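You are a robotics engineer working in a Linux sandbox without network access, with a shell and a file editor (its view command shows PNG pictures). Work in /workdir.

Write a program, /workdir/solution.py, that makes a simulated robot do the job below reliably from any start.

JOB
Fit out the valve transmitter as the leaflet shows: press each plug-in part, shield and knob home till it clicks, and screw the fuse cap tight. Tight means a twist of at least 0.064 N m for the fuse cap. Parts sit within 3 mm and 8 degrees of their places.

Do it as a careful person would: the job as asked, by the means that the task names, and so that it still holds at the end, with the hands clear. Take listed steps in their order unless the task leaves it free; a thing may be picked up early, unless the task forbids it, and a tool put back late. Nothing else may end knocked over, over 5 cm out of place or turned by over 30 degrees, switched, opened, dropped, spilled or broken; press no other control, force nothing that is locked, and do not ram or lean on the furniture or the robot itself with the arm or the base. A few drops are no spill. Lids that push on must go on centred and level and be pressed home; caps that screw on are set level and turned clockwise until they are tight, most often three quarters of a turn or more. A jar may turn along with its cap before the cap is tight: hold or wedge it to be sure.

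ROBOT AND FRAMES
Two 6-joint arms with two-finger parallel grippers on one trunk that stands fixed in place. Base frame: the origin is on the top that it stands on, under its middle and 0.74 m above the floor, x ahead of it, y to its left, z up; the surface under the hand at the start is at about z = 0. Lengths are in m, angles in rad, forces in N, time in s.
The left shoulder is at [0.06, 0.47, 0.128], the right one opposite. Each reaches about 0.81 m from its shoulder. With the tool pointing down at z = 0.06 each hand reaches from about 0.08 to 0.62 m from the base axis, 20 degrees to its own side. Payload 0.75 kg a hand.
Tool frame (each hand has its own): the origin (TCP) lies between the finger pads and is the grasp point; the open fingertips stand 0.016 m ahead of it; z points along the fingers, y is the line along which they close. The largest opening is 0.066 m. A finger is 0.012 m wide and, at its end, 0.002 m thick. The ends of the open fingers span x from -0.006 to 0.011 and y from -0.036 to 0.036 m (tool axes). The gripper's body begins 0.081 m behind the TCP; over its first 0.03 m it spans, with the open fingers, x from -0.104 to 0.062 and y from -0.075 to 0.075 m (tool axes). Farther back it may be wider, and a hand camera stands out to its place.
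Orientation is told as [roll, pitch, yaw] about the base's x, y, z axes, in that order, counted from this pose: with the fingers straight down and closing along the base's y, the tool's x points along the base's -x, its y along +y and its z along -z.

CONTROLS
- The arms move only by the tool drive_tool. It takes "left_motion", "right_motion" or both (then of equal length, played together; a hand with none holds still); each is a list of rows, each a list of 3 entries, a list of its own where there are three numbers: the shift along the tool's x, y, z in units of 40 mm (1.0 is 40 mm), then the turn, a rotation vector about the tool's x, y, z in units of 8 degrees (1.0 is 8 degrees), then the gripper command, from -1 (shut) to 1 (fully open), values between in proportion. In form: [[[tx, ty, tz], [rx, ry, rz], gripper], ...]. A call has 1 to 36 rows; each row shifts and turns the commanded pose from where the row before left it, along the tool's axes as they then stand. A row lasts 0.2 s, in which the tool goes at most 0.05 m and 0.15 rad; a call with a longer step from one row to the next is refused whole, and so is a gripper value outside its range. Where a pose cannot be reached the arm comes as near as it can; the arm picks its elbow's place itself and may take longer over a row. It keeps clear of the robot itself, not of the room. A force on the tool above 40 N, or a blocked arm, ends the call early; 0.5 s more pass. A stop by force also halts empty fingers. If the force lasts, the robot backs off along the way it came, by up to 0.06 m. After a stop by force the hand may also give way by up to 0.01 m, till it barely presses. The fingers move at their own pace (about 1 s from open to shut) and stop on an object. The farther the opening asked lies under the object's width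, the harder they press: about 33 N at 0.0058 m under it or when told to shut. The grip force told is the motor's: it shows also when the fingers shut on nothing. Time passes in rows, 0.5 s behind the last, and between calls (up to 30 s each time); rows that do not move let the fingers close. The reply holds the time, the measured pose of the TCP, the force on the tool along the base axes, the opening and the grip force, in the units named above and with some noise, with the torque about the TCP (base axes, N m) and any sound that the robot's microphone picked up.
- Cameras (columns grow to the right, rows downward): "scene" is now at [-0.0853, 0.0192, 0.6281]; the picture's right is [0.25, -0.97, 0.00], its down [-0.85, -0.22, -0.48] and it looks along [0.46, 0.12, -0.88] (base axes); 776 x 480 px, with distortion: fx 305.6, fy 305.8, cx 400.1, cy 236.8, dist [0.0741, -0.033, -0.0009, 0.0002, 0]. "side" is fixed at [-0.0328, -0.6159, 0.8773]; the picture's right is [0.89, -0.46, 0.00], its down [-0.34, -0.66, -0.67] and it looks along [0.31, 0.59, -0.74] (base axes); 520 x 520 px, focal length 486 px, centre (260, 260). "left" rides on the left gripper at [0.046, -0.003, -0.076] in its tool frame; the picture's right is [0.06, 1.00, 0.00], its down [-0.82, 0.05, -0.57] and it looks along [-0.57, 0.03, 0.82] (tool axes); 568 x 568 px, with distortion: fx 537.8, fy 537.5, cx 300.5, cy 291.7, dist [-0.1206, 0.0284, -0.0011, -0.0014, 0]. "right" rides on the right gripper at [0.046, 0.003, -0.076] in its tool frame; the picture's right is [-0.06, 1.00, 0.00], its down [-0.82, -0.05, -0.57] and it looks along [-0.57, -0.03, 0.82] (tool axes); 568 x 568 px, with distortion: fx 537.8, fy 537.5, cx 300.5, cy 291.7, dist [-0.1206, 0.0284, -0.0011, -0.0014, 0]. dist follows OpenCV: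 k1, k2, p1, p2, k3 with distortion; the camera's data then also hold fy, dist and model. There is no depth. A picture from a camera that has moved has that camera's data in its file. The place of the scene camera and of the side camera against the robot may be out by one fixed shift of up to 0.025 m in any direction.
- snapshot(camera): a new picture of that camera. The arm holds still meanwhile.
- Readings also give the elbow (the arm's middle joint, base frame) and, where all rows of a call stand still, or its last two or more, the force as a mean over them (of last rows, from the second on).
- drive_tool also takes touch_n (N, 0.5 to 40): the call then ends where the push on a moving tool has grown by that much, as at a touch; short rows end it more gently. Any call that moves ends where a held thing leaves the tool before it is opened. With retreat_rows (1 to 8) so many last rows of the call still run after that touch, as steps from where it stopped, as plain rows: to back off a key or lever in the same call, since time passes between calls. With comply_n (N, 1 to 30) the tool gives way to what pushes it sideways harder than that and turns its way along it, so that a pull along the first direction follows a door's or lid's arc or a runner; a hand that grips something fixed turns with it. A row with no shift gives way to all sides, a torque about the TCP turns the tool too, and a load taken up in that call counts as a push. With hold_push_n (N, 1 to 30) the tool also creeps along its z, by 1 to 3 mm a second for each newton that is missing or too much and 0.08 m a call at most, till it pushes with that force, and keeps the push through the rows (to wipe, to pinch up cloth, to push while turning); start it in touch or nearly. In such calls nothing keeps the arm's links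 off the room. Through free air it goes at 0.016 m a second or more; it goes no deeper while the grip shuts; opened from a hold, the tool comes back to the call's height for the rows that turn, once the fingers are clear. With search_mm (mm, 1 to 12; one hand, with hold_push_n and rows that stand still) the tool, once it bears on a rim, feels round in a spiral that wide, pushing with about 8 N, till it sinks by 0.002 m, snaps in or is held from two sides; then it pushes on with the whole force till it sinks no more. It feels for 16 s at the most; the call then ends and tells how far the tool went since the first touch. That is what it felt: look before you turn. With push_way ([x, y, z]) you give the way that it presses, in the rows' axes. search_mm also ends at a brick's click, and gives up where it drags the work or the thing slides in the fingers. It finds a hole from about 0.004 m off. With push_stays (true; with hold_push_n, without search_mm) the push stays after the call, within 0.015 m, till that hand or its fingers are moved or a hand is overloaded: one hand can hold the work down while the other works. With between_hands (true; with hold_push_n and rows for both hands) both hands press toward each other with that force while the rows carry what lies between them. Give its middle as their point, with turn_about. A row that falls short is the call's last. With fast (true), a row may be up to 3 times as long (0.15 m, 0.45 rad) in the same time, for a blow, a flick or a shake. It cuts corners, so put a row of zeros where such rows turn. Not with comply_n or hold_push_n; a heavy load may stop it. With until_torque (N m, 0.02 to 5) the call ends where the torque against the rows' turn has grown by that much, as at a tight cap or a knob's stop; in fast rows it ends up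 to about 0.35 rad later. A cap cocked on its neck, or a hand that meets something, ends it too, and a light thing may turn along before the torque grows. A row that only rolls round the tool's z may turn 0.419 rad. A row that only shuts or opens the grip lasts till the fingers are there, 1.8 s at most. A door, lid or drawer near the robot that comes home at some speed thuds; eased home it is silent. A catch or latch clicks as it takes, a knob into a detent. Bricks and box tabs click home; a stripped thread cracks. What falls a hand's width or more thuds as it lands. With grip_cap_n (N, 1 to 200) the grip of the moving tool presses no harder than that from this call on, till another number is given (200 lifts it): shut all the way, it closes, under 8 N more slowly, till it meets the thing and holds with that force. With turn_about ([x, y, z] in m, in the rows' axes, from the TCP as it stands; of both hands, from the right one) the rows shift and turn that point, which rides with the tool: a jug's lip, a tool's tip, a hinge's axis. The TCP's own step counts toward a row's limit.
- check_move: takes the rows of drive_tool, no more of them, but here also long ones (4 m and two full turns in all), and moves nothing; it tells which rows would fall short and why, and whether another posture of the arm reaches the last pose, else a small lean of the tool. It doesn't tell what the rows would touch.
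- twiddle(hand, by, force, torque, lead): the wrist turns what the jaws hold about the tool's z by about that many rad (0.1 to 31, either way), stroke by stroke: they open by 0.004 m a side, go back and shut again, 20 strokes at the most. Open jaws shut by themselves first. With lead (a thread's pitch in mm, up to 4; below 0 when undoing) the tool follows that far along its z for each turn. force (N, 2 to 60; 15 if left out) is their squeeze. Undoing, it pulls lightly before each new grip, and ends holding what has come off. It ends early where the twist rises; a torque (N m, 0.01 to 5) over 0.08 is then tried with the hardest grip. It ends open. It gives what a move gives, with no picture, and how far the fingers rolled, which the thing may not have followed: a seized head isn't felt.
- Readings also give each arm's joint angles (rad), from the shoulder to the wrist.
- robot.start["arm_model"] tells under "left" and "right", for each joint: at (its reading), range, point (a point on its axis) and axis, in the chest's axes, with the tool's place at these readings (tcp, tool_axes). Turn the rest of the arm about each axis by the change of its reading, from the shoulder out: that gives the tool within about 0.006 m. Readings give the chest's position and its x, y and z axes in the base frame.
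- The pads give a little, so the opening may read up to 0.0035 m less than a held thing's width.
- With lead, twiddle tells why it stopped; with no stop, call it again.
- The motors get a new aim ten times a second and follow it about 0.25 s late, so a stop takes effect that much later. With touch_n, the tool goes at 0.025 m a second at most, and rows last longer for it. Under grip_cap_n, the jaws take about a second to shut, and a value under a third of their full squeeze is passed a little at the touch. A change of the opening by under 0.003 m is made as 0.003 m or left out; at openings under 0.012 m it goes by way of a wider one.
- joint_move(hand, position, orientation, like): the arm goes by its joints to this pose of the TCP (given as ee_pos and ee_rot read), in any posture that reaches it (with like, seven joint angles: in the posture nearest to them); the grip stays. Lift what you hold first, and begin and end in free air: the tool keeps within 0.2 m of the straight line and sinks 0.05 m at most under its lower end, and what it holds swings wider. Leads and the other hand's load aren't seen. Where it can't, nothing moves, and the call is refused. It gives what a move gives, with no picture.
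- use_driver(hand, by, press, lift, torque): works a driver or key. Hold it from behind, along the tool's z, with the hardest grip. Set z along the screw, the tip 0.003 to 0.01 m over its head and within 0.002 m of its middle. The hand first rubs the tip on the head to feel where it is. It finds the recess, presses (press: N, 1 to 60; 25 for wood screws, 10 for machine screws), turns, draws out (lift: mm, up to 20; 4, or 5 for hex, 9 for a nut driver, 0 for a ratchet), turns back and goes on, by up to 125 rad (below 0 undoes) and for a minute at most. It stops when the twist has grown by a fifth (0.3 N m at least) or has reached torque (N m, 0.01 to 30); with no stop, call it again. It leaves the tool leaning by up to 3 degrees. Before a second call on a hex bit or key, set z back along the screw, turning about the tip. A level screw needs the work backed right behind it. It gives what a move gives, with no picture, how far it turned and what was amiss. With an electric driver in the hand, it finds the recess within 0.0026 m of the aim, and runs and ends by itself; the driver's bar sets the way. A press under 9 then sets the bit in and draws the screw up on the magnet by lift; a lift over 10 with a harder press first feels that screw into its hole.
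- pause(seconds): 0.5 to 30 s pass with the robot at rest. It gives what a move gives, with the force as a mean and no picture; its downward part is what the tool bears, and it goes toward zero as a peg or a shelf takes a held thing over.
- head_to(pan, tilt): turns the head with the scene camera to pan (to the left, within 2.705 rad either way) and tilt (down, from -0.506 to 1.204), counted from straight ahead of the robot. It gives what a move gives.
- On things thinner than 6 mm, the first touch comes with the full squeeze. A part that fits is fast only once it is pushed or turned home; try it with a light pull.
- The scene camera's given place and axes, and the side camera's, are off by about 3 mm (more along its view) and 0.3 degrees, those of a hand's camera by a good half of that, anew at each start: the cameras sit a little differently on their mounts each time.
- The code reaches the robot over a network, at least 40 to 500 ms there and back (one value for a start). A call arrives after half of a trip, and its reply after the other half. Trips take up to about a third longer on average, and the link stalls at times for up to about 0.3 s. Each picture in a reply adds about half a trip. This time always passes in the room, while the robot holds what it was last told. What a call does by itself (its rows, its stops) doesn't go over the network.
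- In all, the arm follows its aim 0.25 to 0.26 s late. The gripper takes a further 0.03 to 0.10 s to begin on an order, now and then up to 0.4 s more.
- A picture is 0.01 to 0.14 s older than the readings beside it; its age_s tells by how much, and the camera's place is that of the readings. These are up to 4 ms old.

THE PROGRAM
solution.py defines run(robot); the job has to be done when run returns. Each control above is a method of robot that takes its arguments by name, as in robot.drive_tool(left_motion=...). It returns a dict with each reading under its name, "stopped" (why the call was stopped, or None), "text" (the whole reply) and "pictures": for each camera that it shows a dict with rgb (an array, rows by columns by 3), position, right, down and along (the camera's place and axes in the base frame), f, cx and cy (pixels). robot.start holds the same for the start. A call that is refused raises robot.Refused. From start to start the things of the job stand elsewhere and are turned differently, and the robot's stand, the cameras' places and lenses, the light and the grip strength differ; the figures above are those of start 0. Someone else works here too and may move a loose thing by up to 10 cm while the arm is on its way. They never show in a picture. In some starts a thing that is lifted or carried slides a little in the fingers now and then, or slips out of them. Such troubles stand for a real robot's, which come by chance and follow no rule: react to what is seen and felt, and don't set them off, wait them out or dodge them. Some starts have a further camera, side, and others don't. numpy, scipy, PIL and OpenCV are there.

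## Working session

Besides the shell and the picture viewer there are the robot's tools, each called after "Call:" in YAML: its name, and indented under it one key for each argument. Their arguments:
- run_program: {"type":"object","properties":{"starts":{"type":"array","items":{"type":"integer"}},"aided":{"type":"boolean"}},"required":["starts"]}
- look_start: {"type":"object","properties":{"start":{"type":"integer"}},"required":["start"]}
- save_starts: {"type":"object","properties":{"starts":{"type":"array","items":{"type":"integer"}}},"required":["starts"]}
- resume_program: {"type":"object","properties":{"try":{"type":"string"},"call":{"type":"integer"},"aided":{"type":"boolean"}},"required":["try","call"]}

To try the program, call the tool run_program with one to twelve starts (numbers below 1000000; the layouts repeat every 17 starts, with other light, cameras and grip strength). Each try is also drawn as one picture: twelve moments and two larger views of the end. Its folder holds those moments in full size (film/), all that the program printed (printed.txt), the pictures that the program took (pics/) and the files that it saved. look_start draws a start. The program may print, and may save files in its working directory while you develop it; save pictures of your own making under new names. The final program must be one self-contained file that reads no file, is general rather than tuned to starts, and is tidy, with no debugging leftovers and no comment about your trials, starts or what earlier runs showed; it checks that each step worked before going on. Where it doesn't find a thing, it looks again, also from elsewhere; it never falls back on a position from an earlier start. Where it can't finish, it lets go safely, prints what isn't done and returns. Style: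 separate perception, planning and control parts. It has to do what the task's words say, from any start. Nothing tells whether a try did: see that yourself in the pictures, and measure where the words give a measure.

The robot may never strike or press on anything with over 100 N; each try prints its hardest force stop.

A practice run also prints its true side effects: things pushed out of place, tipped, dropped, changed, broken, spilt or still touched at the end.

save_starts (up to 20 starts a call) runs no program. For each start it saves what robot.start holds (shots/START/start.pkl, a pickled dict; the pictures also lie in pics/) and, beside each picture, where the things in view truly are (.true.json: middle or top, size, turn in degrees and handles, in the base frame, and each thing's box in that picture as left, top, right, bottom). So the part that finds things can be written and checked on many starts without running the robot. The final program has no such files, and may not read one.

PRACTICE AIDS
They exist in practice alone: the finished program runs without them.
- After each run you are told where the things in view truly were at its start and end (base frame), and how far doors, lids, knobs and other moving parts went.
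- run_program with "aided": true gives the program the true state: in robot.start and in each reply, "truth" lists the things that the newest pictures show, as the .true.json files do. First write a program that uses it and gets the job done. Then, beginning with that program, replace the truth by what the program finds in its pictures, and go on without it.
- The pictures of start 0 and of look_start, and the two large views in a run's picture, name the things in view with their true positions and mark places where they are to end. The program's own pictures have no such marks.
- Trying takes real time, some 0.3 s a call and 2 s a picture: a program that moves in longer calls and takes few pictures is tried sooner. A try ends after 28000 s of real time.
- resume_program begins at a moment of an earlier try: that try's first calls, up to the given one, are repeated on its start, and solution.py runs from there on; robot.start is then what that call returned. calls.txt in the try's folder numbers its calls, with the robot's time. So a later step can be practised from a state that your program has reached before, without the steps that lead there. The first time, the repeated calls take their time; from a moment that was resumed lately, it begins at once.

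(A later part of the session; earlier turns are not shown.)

Call:
run_program:
  starts: [365,367,374,375,377,381,384,386]

```text
start 365: the program ran to its end; ended at 2145 s after 1005 calls; force stops 0; side effects: none; picture: runs/058_start365/film.png
truly, at the start (base frame, m): anode cooler middle [0.431, 0.451, 0.009], turned -179.0 degrees; anode cooler middle [0.462, 0.225, 0.009], turned 109.0 degrees; cartridge fuse middle [0.149, -0.263, 0.019], turned 62.0 degrees; output valve middle [0.208, 0.362, 0.018], turned -1.0 degrees; output valve middle [0.44, 0.355, 0.018], turned -86.0 degrees; tank coil middle [0.554, 0.26, 0.015], turned -180.0 degrees; antenna relay middle [0.315, 0.378, 0.014], turned 41.0 degrees; small valve middle [0.344, -0.419, 0.01], turned 74.0 degrees; valve shield middle [0.119, -0.141, 0.016], turned -75.0 degrees; small valve middle [0.475, -0.411, 0.01], turned 149.0 degrees; valve shield middle [0.561, -0.43, 0.016], turned -12.0 degrees; small valve middle [0.486, -0.514, 0.01], turned -114.0 degrees; valve shield middle [0.541, -0.34, 0.016], turned 171.0 degrees; red crystal middle [0.227, -0.258, 0.005], turned -39.0 degrees; yellow crystal middle [0.225, -0.331, 0.005], turned -31.0 degrees; blue crystal middle [0.237, -0.52, 0.005], turned 142.0 degrees
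truly, at the end (base frame, m): anode cooler middle [0.404, -0.058, 0.153], turned 17.0 degrees; anode cooler middle [0.404, 0.008, 0.153], turned 64.0 degrees; cartridge fuse middle [0.336, 0.114, 0.069], turned -28.0 degrees; output valve middle [0.404, -0.058, 0.102], turned 101.0 degrees; output valve middle [0.404, 0.008, 0.102], turned 109.0 degrees; tank coil middle [0.404, -0.124, 0.084], turned 163.0 degrees; antenna relay middle [0.336, 0.062, 0.072], turned 179.0 degrees; valve shield middle [0.342, 0.008, 0.08], turned -137.0 degrees; small valve middle [0.342, 0.008, 0.077], turned -123.0 degrees; valve shield middle [0.342, -0.05, 0.08], turned -97.0 degrees; small valve middle [0.342, -0.05, 0.077], turned -138.0 degrees; valve shield middle [0.342, -0.108, 0.08], turned -163.0 degrees; red crystal middle [0.286, 0.108, 0.064], turned -90.0 degrees; yellow crystal middle [0.286, 0.058, 0.064], turned -90.0 degrees; blue crystal middle [0.286, 0.008, 0.064], turned -90.0 degrees; fuse cap middle [0.336, 0.114, 0.081], turned 47.0 degrees

start 367: the program ran to its end; ended at 2271 s after 1068 calls; force stops 0; side effects: none; picture: runs/058_start367/film.png
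truly, at the start (base frame, m): anode cooler middle [0.133, -0.024, 0.009], turned 167.0 degrees; anode cooler middle [0.152, 0.366, 0.009], turned -40.0 degrees; cartridge fuse middle [0.215, -0.114, 0.019], turned -46.0 degrees; output valve middle [0.516, 0.473, 0.018], turned 106.0 degrees; output valve middle [0.145, 0.192, 0.018], turned -78.0 degrees; tank coil middle [0.35, 0.496, 0.015], turned 91.0 degrees; antenna relay middle [0.468, 0.289, 0.014], turned -103.0 degrees; small valve middle [0.613, -0.218, 0.01], turned -22.0 degrees; valve shield middle [0.499, -0.195, 0.016], turned -140.0 degrees; small valve middle [0.493, -0.287, 0.01], turned -18.0 degrees; valve shield middle [0.163, -0.347, 0.016], turned -136.0 degrees; small valve middle [0.479, -0.027, 0.01], turned 151.0 degrees; valve shield middle [0.213, -0.429, 0.016], turned -157.0 degrees; red crystal middle [0.212, -0.275, 0.005], turned 41.0 degrees; yellow crystal middle [0.468, -0.415, 0.005], turned -30.0 degrees; blue crystal middle [0.268, -0.488, 0.005], turned 73.0 degrees
truly, at the end (base frame, m): anode cooler middle [0.404, -0.058, 0.153], turned 76.0 degrees; anode cooler middle [0.404, 0.008, 0.153], turned 96.0 degrees; cartridge fuse middle [0.336, 0.114, 0.069], turned -61.0 degrees; output valve middle [0.404, -0.058, 0.102], turned 27.0 degrees; output valve middle [0.404, 0.008, 0.102], turned 56.0 degrees; tank coil middle [0.404, -0.124, 0.084], turned 91.0 degrees; antenna relay middle [0.336, 0.062, 0.072], turned 180.0 degrees; small valve middle [0.342, -0.108, 0.077], turned -79.0 degrees; valve shield middle [0.342, 0.008, 0.08], turned -165.0 degrees; valve shield middle [0.342, -0.05, 0.08], turned -117.0 degrees; small valve middle [0.342, 0.008, 0.077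], turned -124.0 degrees; valve shield middle [0.342, -0.108, 0.08], turned -120.0 degrees; red crystal middle [0.286, 0.108, 0.064], turned -90.0 degrees; yellow crystal middle [0.286, 0.058, 0.064], turned -90.0 degrees; blue crystal middle [0.286, 0.008, 0.064], turned -89.0 degrees; fuse cap middle [0.336, 0.114, 0.081], turned -2.0 degrees

start 374: the program ran to its end; ended at 2219 s after 1034 calls; force stops 0; side effects: none; picture: runs/058_start374/film.png
truly, at the start (base frame, m): anode cooler middle [0.233, 0.463, 0.009], turned -68.0 degrees; anode cooler middle [0.364, 0.475, 0.009], turned 40.0 degrees; cartridge fuse middle [0.209, -0.063, 0.019], turned -1.0 degrees; output valve middle [0.466, 0.317, 0.021], turned 21.0 degrees; output valve middle [0.225, 0.368, 0.018], turned -106.0 degrees; tank coil middle [0.481, 0.246, 0.015], turned 177.0 degrees; antenna relay middle [0.312, 0.423, 0.014], turned 89.0 degrees; small valve middle [0.565, -0.373, 0.01], turned 108.0 degrees; valve shield middle [0.484, -0.22, 0.016], turned 55.0 degrees; small valve middle [0.488, -0.096, 0.01], turned 81.0 degrees; valve shield middle [0.129, -0.13, 0.016], turned 157.0 degrees; small valve middle [0.129, -0.25, 0.01], turned 45.0 degrees; valve shield middle [0.395, -0.262, 0.016], turned -80.0 degrees; red crystal middle [0.336, -0.416, 0.005], turned -82.0 degrees; yellow crystal middle [0.194, -0.167, 0.005], turned -97.0 degrees; blue crystal middle [0.432, -0.157, 0.005], turned 110.0 degrees
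truly, at the end (base frame, m): anode cooler middle [0.404, 0.057, 0.153], turned 37.0 degrees; anode cooler middle [0.405, -0.008, 0.153], turned 84.0 degrees; output valve middle [0.404, 0.058, 0.102], turned 68.0 degrees; output valve middle [0.404, -0.008, 0.102], turned 72.0 degrees; tank coil middle [0.404, -0.074, 0.084], turned 84.0 degrees; antenna relay middle [0.336, 0.112, 0.072], turned -180.0 degrees; small valve middle [0.342, 0.058, 0.077], turned -138.0 degrees; valve shield middle [0.342, 0.058, 0.08], turned -148.0 degrees; small valve middle [0.342, -0.058, 0.077], turned -63.0 degrees; valve shield middle [0.342, 0.0, 0.08], turned -94.0 degrees; small valve middle [0.342, 0.0, 0.077], turned -138.0 degrees; valve shield middle [0.342, -0.058, 0.08], turned -137.0 degrees; red crystal middle [0.286, 0.158, 0.064], turned 90.0 degrees; yellow crystal middle [0.286, 0.108, 0.064], turned -90.0 degrees; blue crystal middle [0.286, 0.058, 0.064], turned -90.0 degrees; fuse cap middle [0.336, 0.164, 0.081], turned 139.0 degrees

start 375: the program ran to its end; ended at 2950 s after 1367 calls; force stops 2, the hardest at 42 N; side effects: none; picture: runs/058_start375/film.png
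truly, at the start (base frame, m): anode cooler middle [0.155, 0.091, 0.009], turned -124.0 degrees; anode cooler middle [0.297, 0.44, 0.009], turned -73.0 degrees; cartridge fuse middle [0.255, -0.497, 0.019], turned -92.0 degrees; output valve middle [0.492, 0.13, 0.018], turned 34.0 degrees; output valve middle [0.482, 0.279, 0.018], turned 102.0 degrees; tank coil middle [0.202, 0.315, 0.015], turned 167.0 degrees; antenna relay middle [0.49, 0.058, 0.014], turned -40.0 degrees; small valve middle [0.474, -0.471, 0.01], turned 149.0 degrees; valve shield middle [0.496, -0.022, 0.016], turned -171.0 degrees; small valve middle [0.418, -0.315, 0.01], turned 175.0 degrees; valve shield middle [0.152, -0.092, 0.016], turned 117.0 degrees; small valve middle [0.176, -0.195, 0.01], turned 161.0 degrees; valve shield middle [0.507, -0.292, 0.016], turned 82.0 degrees; red crystal middle [0.297, -0.502, 0.005], turned 8.0 degrees; yellow crystal middle [0.189, -0.468, 0.005], turned 82.0 degrees; blue crystal middle [0.167, -0.315, 0.005], turned -92.0 degrees
truly, at the end (base frame, m): anode cooler middle [0.404, 0.008, 0.153], turned -49.0 degrees; anode cooler middle [0.404, -0.058, 0.153], turned 2.0 degrees; cartridge fuse middle [0.336, 0.114, 0.069], turned 104.0 degrees; output valve middle [0.404, 0.008, 0.102], turned 66.0 degrees; output valve middle [0.404, -0.058, 0.102], turned 124.0 degrees; tank coil middle [0.404, -0.124, 0.084], turned 83.0 degrees; antenna relay middle [0.336, 0.062, 0.072], turned -90.0 degrees; small valve middle [0.342, 0.008, 0.077], turned -123.0 degrees; valve shield middle [0.342, 0.008, 0.08], turned 177.0 degrees; small valve middle [0.342, -0.05, 0.077], turned -137.0 degrees; valve shield middle [0.342, -0.05, 0.08], turned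 120.0 degrees; small valve middle [0.342, -0.108, 0.077], turned -72.0 degrees; valve shield middle [0.342, -0.108, 0.08], turned -92.0 degrees; red crystal middle [0.286, 0.108, 0.064], turned 90.0 degrees; yellow crystal middle [0.286, 0.058, 0.064], turned -90.0 degrees; blue crystal middle [0.286, 0.008, 0.064], turned -90.0 degrees
Trying again: the coil has been moved.
Trying again: the fingers do not get down to the relay.
Trying again: the fingers have missed the relay.
Trying again: the relay does not get to its place.

start 377: the program ran to its end; ended at 2974 s after 1223 calls; force stops 0; side effects: none; picture: runs/058_start377/film.png
truly, at the start (base frame, m): anode cooler middle [0.185, 0.23, 0.009], turned 105.0 degrees; anode cooler middle [0.54, 0.455, 0.009], turned 179.0 degrees; cartridge fuse middle [0.1, -0.244, 0.019], turned 165.0 degrees; output valve middle [0.495, 0.183, 0.018], turned -11.0 degrees; output valve middle [0.15, 0.076, 0.018], turned -19.0 degrees; tank coil middle [0.256, 0.367, 0.015], turned 96.0 degrees; antenna relay middle [0.178, 0.357, 0.014], turned 62.0 degrees; small valve middle [0.142, -0.182, 0.01], turned 17.0 degrees; valve shield middle [0.392, -0.276, 0.016], turned -13.0 degrees; small valve middle [0.388, -0.458, 0.01], turned 111.0 degrees; valve shield middle [0.524, -0.363, 0.016], turned -126.0 degrees; small valve middle [0.296, -0.448, 0.01], turned 66.0 degrees; valve shield middle [0.409, -0.204, 0.016], turned 81.0 degrees; red crystal middle [0.505, -0.015, 0.005], turned 18.0 degrees; yellow crystal middle [0.507, -0.135, 0.005], turned -31.0 degrees; blue crystal middle [0.399, -0.403, 0.005], turned -7.0 degrees
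truly, at the end (base frame, m): anode cooler middle [0.404, 0.008, 0.153], turned 179.0 degrees; anode cooler middle [0.404, -0.058, 0.153], turned 61.0 degrees; cartridge fuse middle [0.336, 0.114, 0.069], turned 91.0 degrees; output valve middle [0.404, 0.008, 0.102], turned 57.0 degrees; output valve middle [0.404, -0.058, 0.102], turned -102.0 degrees; tank coil middle [0.404, -0.124, 0.084], turned 83.0 degrees; antenna relay middle [0.336, 0.062, 0.072], turned 180.0 degrees; small valve middle [0.342, -0.108, 0.077], turned -93.0 degrees; valve shield middle [0.342, 0.008, 0.08], turned 160.0 degrees; small valve middle [0.342, -0.05, 0.077], turned 20.0 degrees; valve shield middle [0.342, -0.05, 0.08], turned -94.0 degrees; small valve middle [0.342, 0.008, 0.077], turned -138.0 degrees; valve shield middle [0.342, -0.108, 0.08], turned -162.0 degrees; red crystal middle [0.286, 0.108, 0.064], turned -90.0 degrees; yellow crystal middle [0.286, 0.058, 0.064], turned -90.0 degrees; blue crystal middle [0.286, 0.008, 0.064], turned 90.0 degrees
Trying again: the fingers do not get down to the red crystal.
Trying again: the fingers have missed the small valve.

start 381: the program ran to its end; ended at 2505 s after 1044 calls; force stops 0; side effects: none; picture: runs/058_start381/film.png
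truly, at the start (base frame, m): anode cooler middle [0.193, 0.178, 0.009], turned -111.0 degrees; anode cooler middle [0.593, 0.359, 0.009], turned -121.0 degrees; cartridge fuse middle [0.262, -0.468, 0.019], turned 165.0 degrees; output valve middle [0.488, 0.125, 0.018], turned -31.0 degrees; output valve middle [0.179, 0.001, 0.018], turned 17.0 degrees; tank coil middle [0.131, 0.261, 0.015], turned -173.0 degrees; antenna relay middle [0.516, 0.402, 0.014], turned 135.0 degrees; small valve middle [0.494, -0.251, 0.01], turned -154.0 degrees; valve shield middle [0.425, -0.234, 0.016], turned -110.0 degrees; small valve middle [0.53, -0.342, 0.01], turned 113.0 degrees; valve shield middle [0.147, -0.296, 0.016], turned 89.0 degrees; small valve middle [0.344, -0.432, 0.01], turned 2.0 degrees; valve shield middle [0.491, -0.108, 0.016], turned 57.0 degrees; red crystal middle [0.384, -0.357, 0.005], turned -50.0 degrees; yellow crystal middle [0.143, -0.193, 0.005], turned -105.0 degrees; blue crystal middle [0.464, -0.451, 0.005], turned 93.0 degrees
truly, at the end (base frame, m): anode cooler middle [0.404, -0.059, 0.153], turned -48.0 degrees; anode cooler middle [0.404, 0.007, 0.153], turned -138.0 degrees; cartridge fuse middle [0.336, 0.114, 0.069], turned -15.0 degrees; output valve middle [0.404, 0.008, 0.102], turned 76.0 degrees; output valve middle [0.404, -0.058, 0.102], turned -124.0 degrees; tank coil middle [0.404, -0.124, 0.084], turned 77.0 degrees; antenna relay middle [0.336, 0.062, 0.072], turned -180.0 degrees; small valve middle [0.342, -0.108, 0.077], turned -79.0 degrees; valve shield middle [0.342, 0.008, 0.08], turned -165.0 degrees; small valve middle [0.342, -0.05, 0.077], turned -137.0 degrees; valve shield middle [0.342, -0.05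, 0.08], turned -115.0 degrees; small valve middle [0.342, 0.008, 0.077], turned -138.0 degrees; valve shield middle [0.342, -0.108, 0.08], turned -105.0 degrees; red crystal middle [0.286, 0.108, 0.064], turned 89.0 degrees; yellow crystal middle [0.286, 0.058, 0.064], turned -89.0 degrees; blue crystal middle [0.286, 0.008, 0.064], turned -90.0 degrees
Trying again: the coil has been moved.
Trying again: the fingers have missed the small valve.

start 384: the program ran to its end; ended at 2240 s after 1053 calls; force stops 0; side effects: none; picture: runs/058_start384/film.png
truly, at the start (base frame, m): anode cooler middle [0.133, -0.024, 0.009], turned 167.0 degrees; anode cooler middle [0.152, 0.366, 0.009], turned -40.0 degrees; cartridge fuse middle [0.215, -0.114, 0.019], turned -46.0 degrees; output valve middle [0.516, 0.473, 0.018], turned 106.0 degrees; output valve middle [0.145, 0.192, 0.018], turned -78.0 degrees; tank coil middle [0.35, 0.496, 0.015], turned 91.0 degrees; antenna relay middle [0.468, 0.289, 0.014], turned -103.0 degrees; small valve middle [0.613, -0.218, 0.01], turned -22.0 degrees; valve shield middle [0.499, -0.195, 0.016], turned -140.0 degrees; small valve middle [0.493, -0.287, 0.01], turned -18.0 degrees; valve shield middle [0.163, -0.347, 0.016], turned -136.0 degrees; small valve middle [0.479, -0.027, 0.01], turned 151.0 degrees; valve shield middle [0.213, -0.429, 0.016], turned -157.0 degrees; red crystal middle [0.212, -0.275, 0.005], turned 41.0 degrees; yellow crystal middle [0.468, -0.415, 0.005], turned -30.0 degrees; blue crystal middle [0.268, -0.488, 0.005], turned 73.0 degrees
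truly, at the end (base frame, m): anode cooler middle [0.404, -0.058, 0.153], turned 75.0 degrees; anode cooler middle [0.404, 0.008, 0.153], turned 97.0 degrees; cartridge fuse middle [0.336, 0.114, 0.069], turned -62.0 degrees; output valve middle [0.404, -0.058, 0.102], turned 116.0 degrees; output valve middle [0.404, 0.008, 0.102], turned 57.0 degrees; tank coil middle [0.404, -0.124, 0.084], turned 97.0 degrees; antenna relay middle [0.336, 0.062, 0.072], turned 180.0 degrees; small valve middle [0.342, -0.108, 0.077], turned -79.0 degrees; valve shield middle [0.342, 0.008, 0.08], turned -131.0 degrees; small valve middle [0.342, -0.05, 0.077], turned -139.0 degrees; valve shield middle [0.342, -0.05, 0.08], turned -95.0 degrees; small valve middle [0.342, 0.008, 0.077], turned 169.0 degrees; valve shield middle [0.342, -0.108, 0.08], turned -115.0 degrees; red crystal middle [0.286, 0.108, 0.064], turned -90.0 degrees; yellow crystal middle [0.286, 0.058, 0.064], turned -90.0 degrees; blue crystal middle [0.286, 0.008, 0.064], turned -90.0 degrees
Trying again: the coil has been moved.

start 386: the program ran to its end; ended at 2129 s after 976 calls; force stops 0; side effects: none; picture: runs/058_start386/film.png
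truly, at the start (base frame, m): anode cooler middle [0.387, 0.492, 0.009], turned -42.0 degrees; anode cooler middle [0.201, 0.133, 0.009], turned -57.0 degrees; cartridge fuse middle [0.118, 0.023, 0.019], turned 7.0 degrees; output valve middle [0.297, 0.38, 0.018], turned 134.0 degrees; output valve middle [0.486, 0.323, 0.018], turned -45.0 degrees; tank coil middle [0.493, 0.216, 0.015], turned -95.0 degrees; antenna relay middle [0.495, 0.085, 0.014], turned 33.0 degrees; small valve middle [0.222, -0.488, 0.01], turned -81.0 degrees; valve shield middle [0.446, -0.366, 0.016], turned -143.0 degrees; small valve middle [0.48, -0.163, 0.01], turned -30.0 degrees; valve shield middle [0.535, -0.327, 0.016], turned 177.0 degrees; small valve middle [0.157, -0.301, 0.01], turned -164.0 degrees; valve shield middle [0.453, -0.227, 0.016], turned 0.0 degrees; red crystal middle [0.547, -0.432, 0.005], turned 136.0 degrees; yellow crystal middle [0.163, -0.242, 0.005], turned 176.0 degrees; blue crystal middle [0.504, -0.095, 0.005], turned -179.0 degrees
truly, at the end (base frame, m): anode cooler middle [0.404, -0.058, 0.153], turned 169.0 degrees; anode cooler middle [0.404, 0.008, 0.153], turned -56.0 degrees; cartridge fuse middle [0.336, 0.114, 0.069], turned 82.0 degrees; output valve middle [0.404, -0.058, 0.102], turned 117.0 degrees; output valve middle [0.404, 0.008, 0.102], turned 63.0 degrees; tank coil middle [0.404, -0.124, 0.084], turned 82.0 degrees; antenna relay middle [0.336, 0.062, 0.072], turned 180.0 degrees; small valve middle [0.342, 0.008, 0.077], turned -139.0 degrees; valve shield middle [0.342, 0.008, 0.08], turned -126.0 degrees; small valve middle [0.342, -0.108, 0.077], turned -73.0 degrees; valve shield middle [0.342, -0.05, 0.08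], turned -117.0 degrees; small valve middle [0.342, -0.05, 0.077], turned -138.0 degrees; valve shield middle [0.342, -0.108, 0.08], turned -106.0 degrees; red crystal middle [0.286, 0.108, 0.064], turned -90.0 degrees; yellow crystal middle [0.286, 0.058, 0.064], turned -90.0 degrees; blue crystal middle [0.286, 0.008, 0.064], turned -90.0 degrees
Trying again: the fingers do not get down to the small valve.
```

View /workdir/runs/058_start375/film.png

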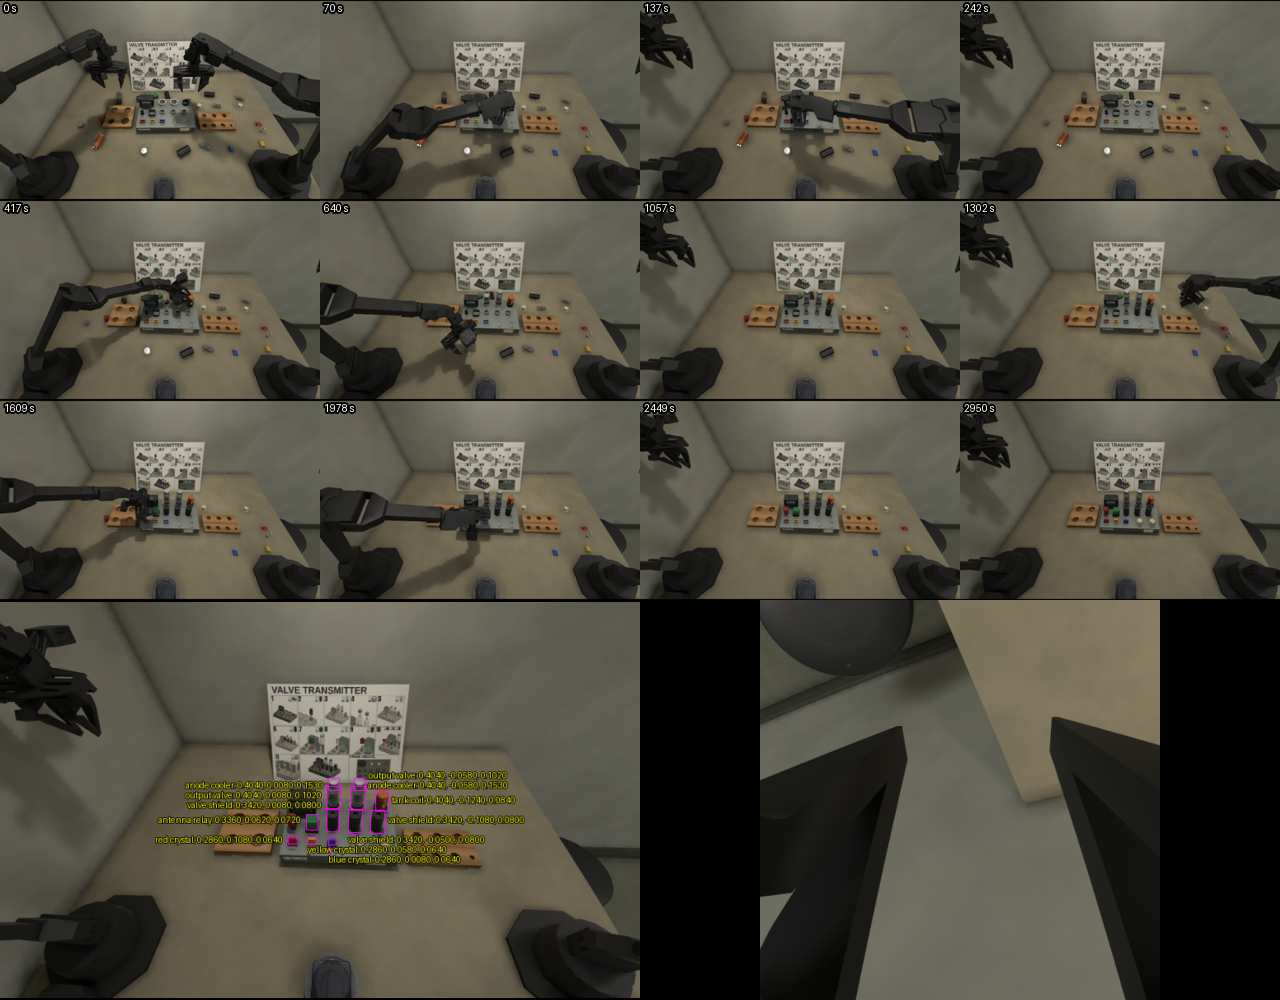

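```bash
cd /workdir; ls runs/058_start375; grep -n -i "relay" src/*.py | head -60
```

```text
calls.txt
film
film.png
pics
printed.txt
solution.py
src/d_chassis.py:21:RELAY_SOCKET = (-12, 72, 14.35, 14.35, 3.05, 12.8)
src/d_chassis.py:23:SQUARE_SOCKETS = [RELAY_SOCKET, *CRYSTAL_SOCKETS.values()]
src/d_chassis.py:60:              "relay": [(-36, 219, -28.5)], "small valve": [(-5, y, -33) for y in (-215, -270, -325)],
src/e_parts.py:107:    relay, crystal = can_outline(14, 14, 37, 7), can_outline(4.5, 9.5, 24)
src/e_parts.py:117:        Kind("relay", (14, 14), 37, 7, False, True, relay, [(1.5, 5.5, BLACK), (10, 34, GREEN)]),
src/e_parts.py:207:         "small valve": (3, 37, (21, 21)), "shield": (2, 59, (31, 31)), "relay": (2, 36, (28, 28)),
src/e_parts.py:212:           "relay": (37, 12), "knob": (21, 12)} | {name + " crystal": (24, 0) for name in CRYSTAL_COLOURS}
src/e_parts.py:250:    seats += [inside("relay", RELAY_SOCKET), inside("fuse", FUSE_HOLDER, False)]
src/u_handle.py:10:RIM_FORCES = dict.fromkeys(KINDS, 6) | {"relay": 15, "shield": 3}
src/u_handle.py:11:# How far under the rim a part counts as being in its socket. The relay meets its latch sooner than the others.
src/u_handle.py:12:PAST_RIM = dict.fromkeys(KINDS, 0.003) | {"relay": 0.002}
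```

```bash
cd /workdir && head -5 runs/058_start375/calls.txt | cut -c1-250; for d in runs/058_start*; do echo $d snaps $(grep -c -i "snap\b" $d/calls.txt) pops $(grep -c -i "pop" $d/calls.txt); done; grep -n -i "heard\|force" runs/058_start375/calls.txt | cut -c1-220 | head -60; cat runs/058_start375/printed.txt; sed -n 95,125p src/e_parts.py
```

```text
1 0.9 s joint_move
2 4.1 s drive_tool
3 4.9 s joint_move
4 9.4 s drive_tool
5 10.6 s head_to
runs/058_start365 snaps 0 pops 0
runs/058_start367 snaps 0 pops 0
runs/058_start374 snaps 0 pops 0
runs/058_start375 snaps 0 pops 0
runs/058_start377 snaps 0 pops 0
runs/058_start381 snaps 0 pops 0
runs/058_start384 snaps 0 pops 0
runs/058_start386 snaps 0 pops 0
Trying again: the coil has been moved.
Trying again: the fingers do not get down to the relay.
Trying again: the fingers have missed the relay.
Trying again: the relay does not get to its place.
                            (4.4, 85.2), (4.4, 95)], [(14.9, 0), (16.4, 1.5), (16.4, 21.2), (3.9, 95.2), (15.5, 31.6),
                                                      (15.5, 68.7)],
                           [(14.9, 0, 2), (16.4, 1.5, 21.2), (3.9, 85, 95.2)], (11.1, 31.6, 68.7))
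    small = valve_outline([(10.5, 1.2), (10.5, 37.5), (5.4, 44.4), (2.1, 47.7)], [(9.3, 0), (9.1, 8.2), (9.1, 33.3)],
                          [(9.3, 0, 3)], (6.7, 8.2, 33.3))
    shield = turned_outline([(15.5, 0), (15.5, 59.5)], [(15.5, 0), (15.5, 59.5)], [(15.5, 0, 59.5)])
    cooler = turned_outline([(13, 1), (13, 18.2)], [(13, 0), (13, 1.8), (13, 16.4), (13, 18.2)], [(13, 0, 18.2)])
    fuse = turned_outline([(5, 1), (5, 37)], [(4.3, 38), (5, 28.4), (5, 9.6), (5, 1)], [(5, 1, 37), (4.3, 0, 38)])
    cap = turned_outline([(12.3, 0), (12.3, 20), (13.1, 20), (13.1, 31)], [(12.3, 0), (13.1, 31)],
                         [(12.3, 0, 20), (13.1, 20, 31)])
    knob = turned_outline([(15.8, 0), (15.8, 2.3), (11.8, 2.3), (11.8, 21)], [(15.8, 0), (15.8, 2.3), (11.8, 21)],
                          [(15.8, 0, 2.3), (11.8, 0, 21)])
    relay, crystal = can_outline(14, 14, 37, 7), can_outline(4.5, 9.5, 24)
    crystal_pins = marks_on(crystal, [(0, side * y) for side in (-1, 1) for y in (5.5, 6.7)], 4)
    kinds = [
        Kind("coil", (15.8, 15.8), 60, 7, True, True, coil, [(4, 56, ORANGE)], marks_on(coil, pin_ring(9), 7)),
        Kind("output valve", (18, 18), 95.2, 9, True, True, output, [(4, 18, BROWN), (35, 65, GLASS)]),
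        Kind("cooler", (13, 13), 18.2, 0, True, False, cooler, [(16, 18, SILVER)], marks_on(cooler, rings=[(6, 0)])),
        Kind("small valve", (10.5, 10.5), 47.7, 6.5, True, True, small, [(12, 30, GLASS)],
             marks_on(small, pin_ring(6), 6.5)),
        Kind("shield", (15.5, 15.5), 59.5, 0, True, True, shield, [(5, 55, BLACK)],
             marks_on(shield, rings=[(5.6, 59.5), (13.6, 0)])),
        Kind("relay", (14, 14), 37, 7, False, True, relay, [(1.5, 5.5, BLACK), (10, 34, GREEN)]),
        Kind("fuse", (5, 5), 38, 0, True, False, fuse, [(30, 37, STEEL)]),
        Kind("fuse cap", (13.1, 13.1), 31, 0, True, False, cap, [(20, 31, MAROON)]),
        Kind("knob", (15.8, 15.8), 21, 0, True, False, knob, [(18, 21, CREAM)])]
    kinds += [Kind(name + " crystal", (4.5, 9.5), 24, 4, False, True, crystal, [(4, 20, colour)], crystal_pins)
              for name, colour in CRYSTAL_COLOURS.items()]
    return {kind.name: kind for kind in kinds}
```

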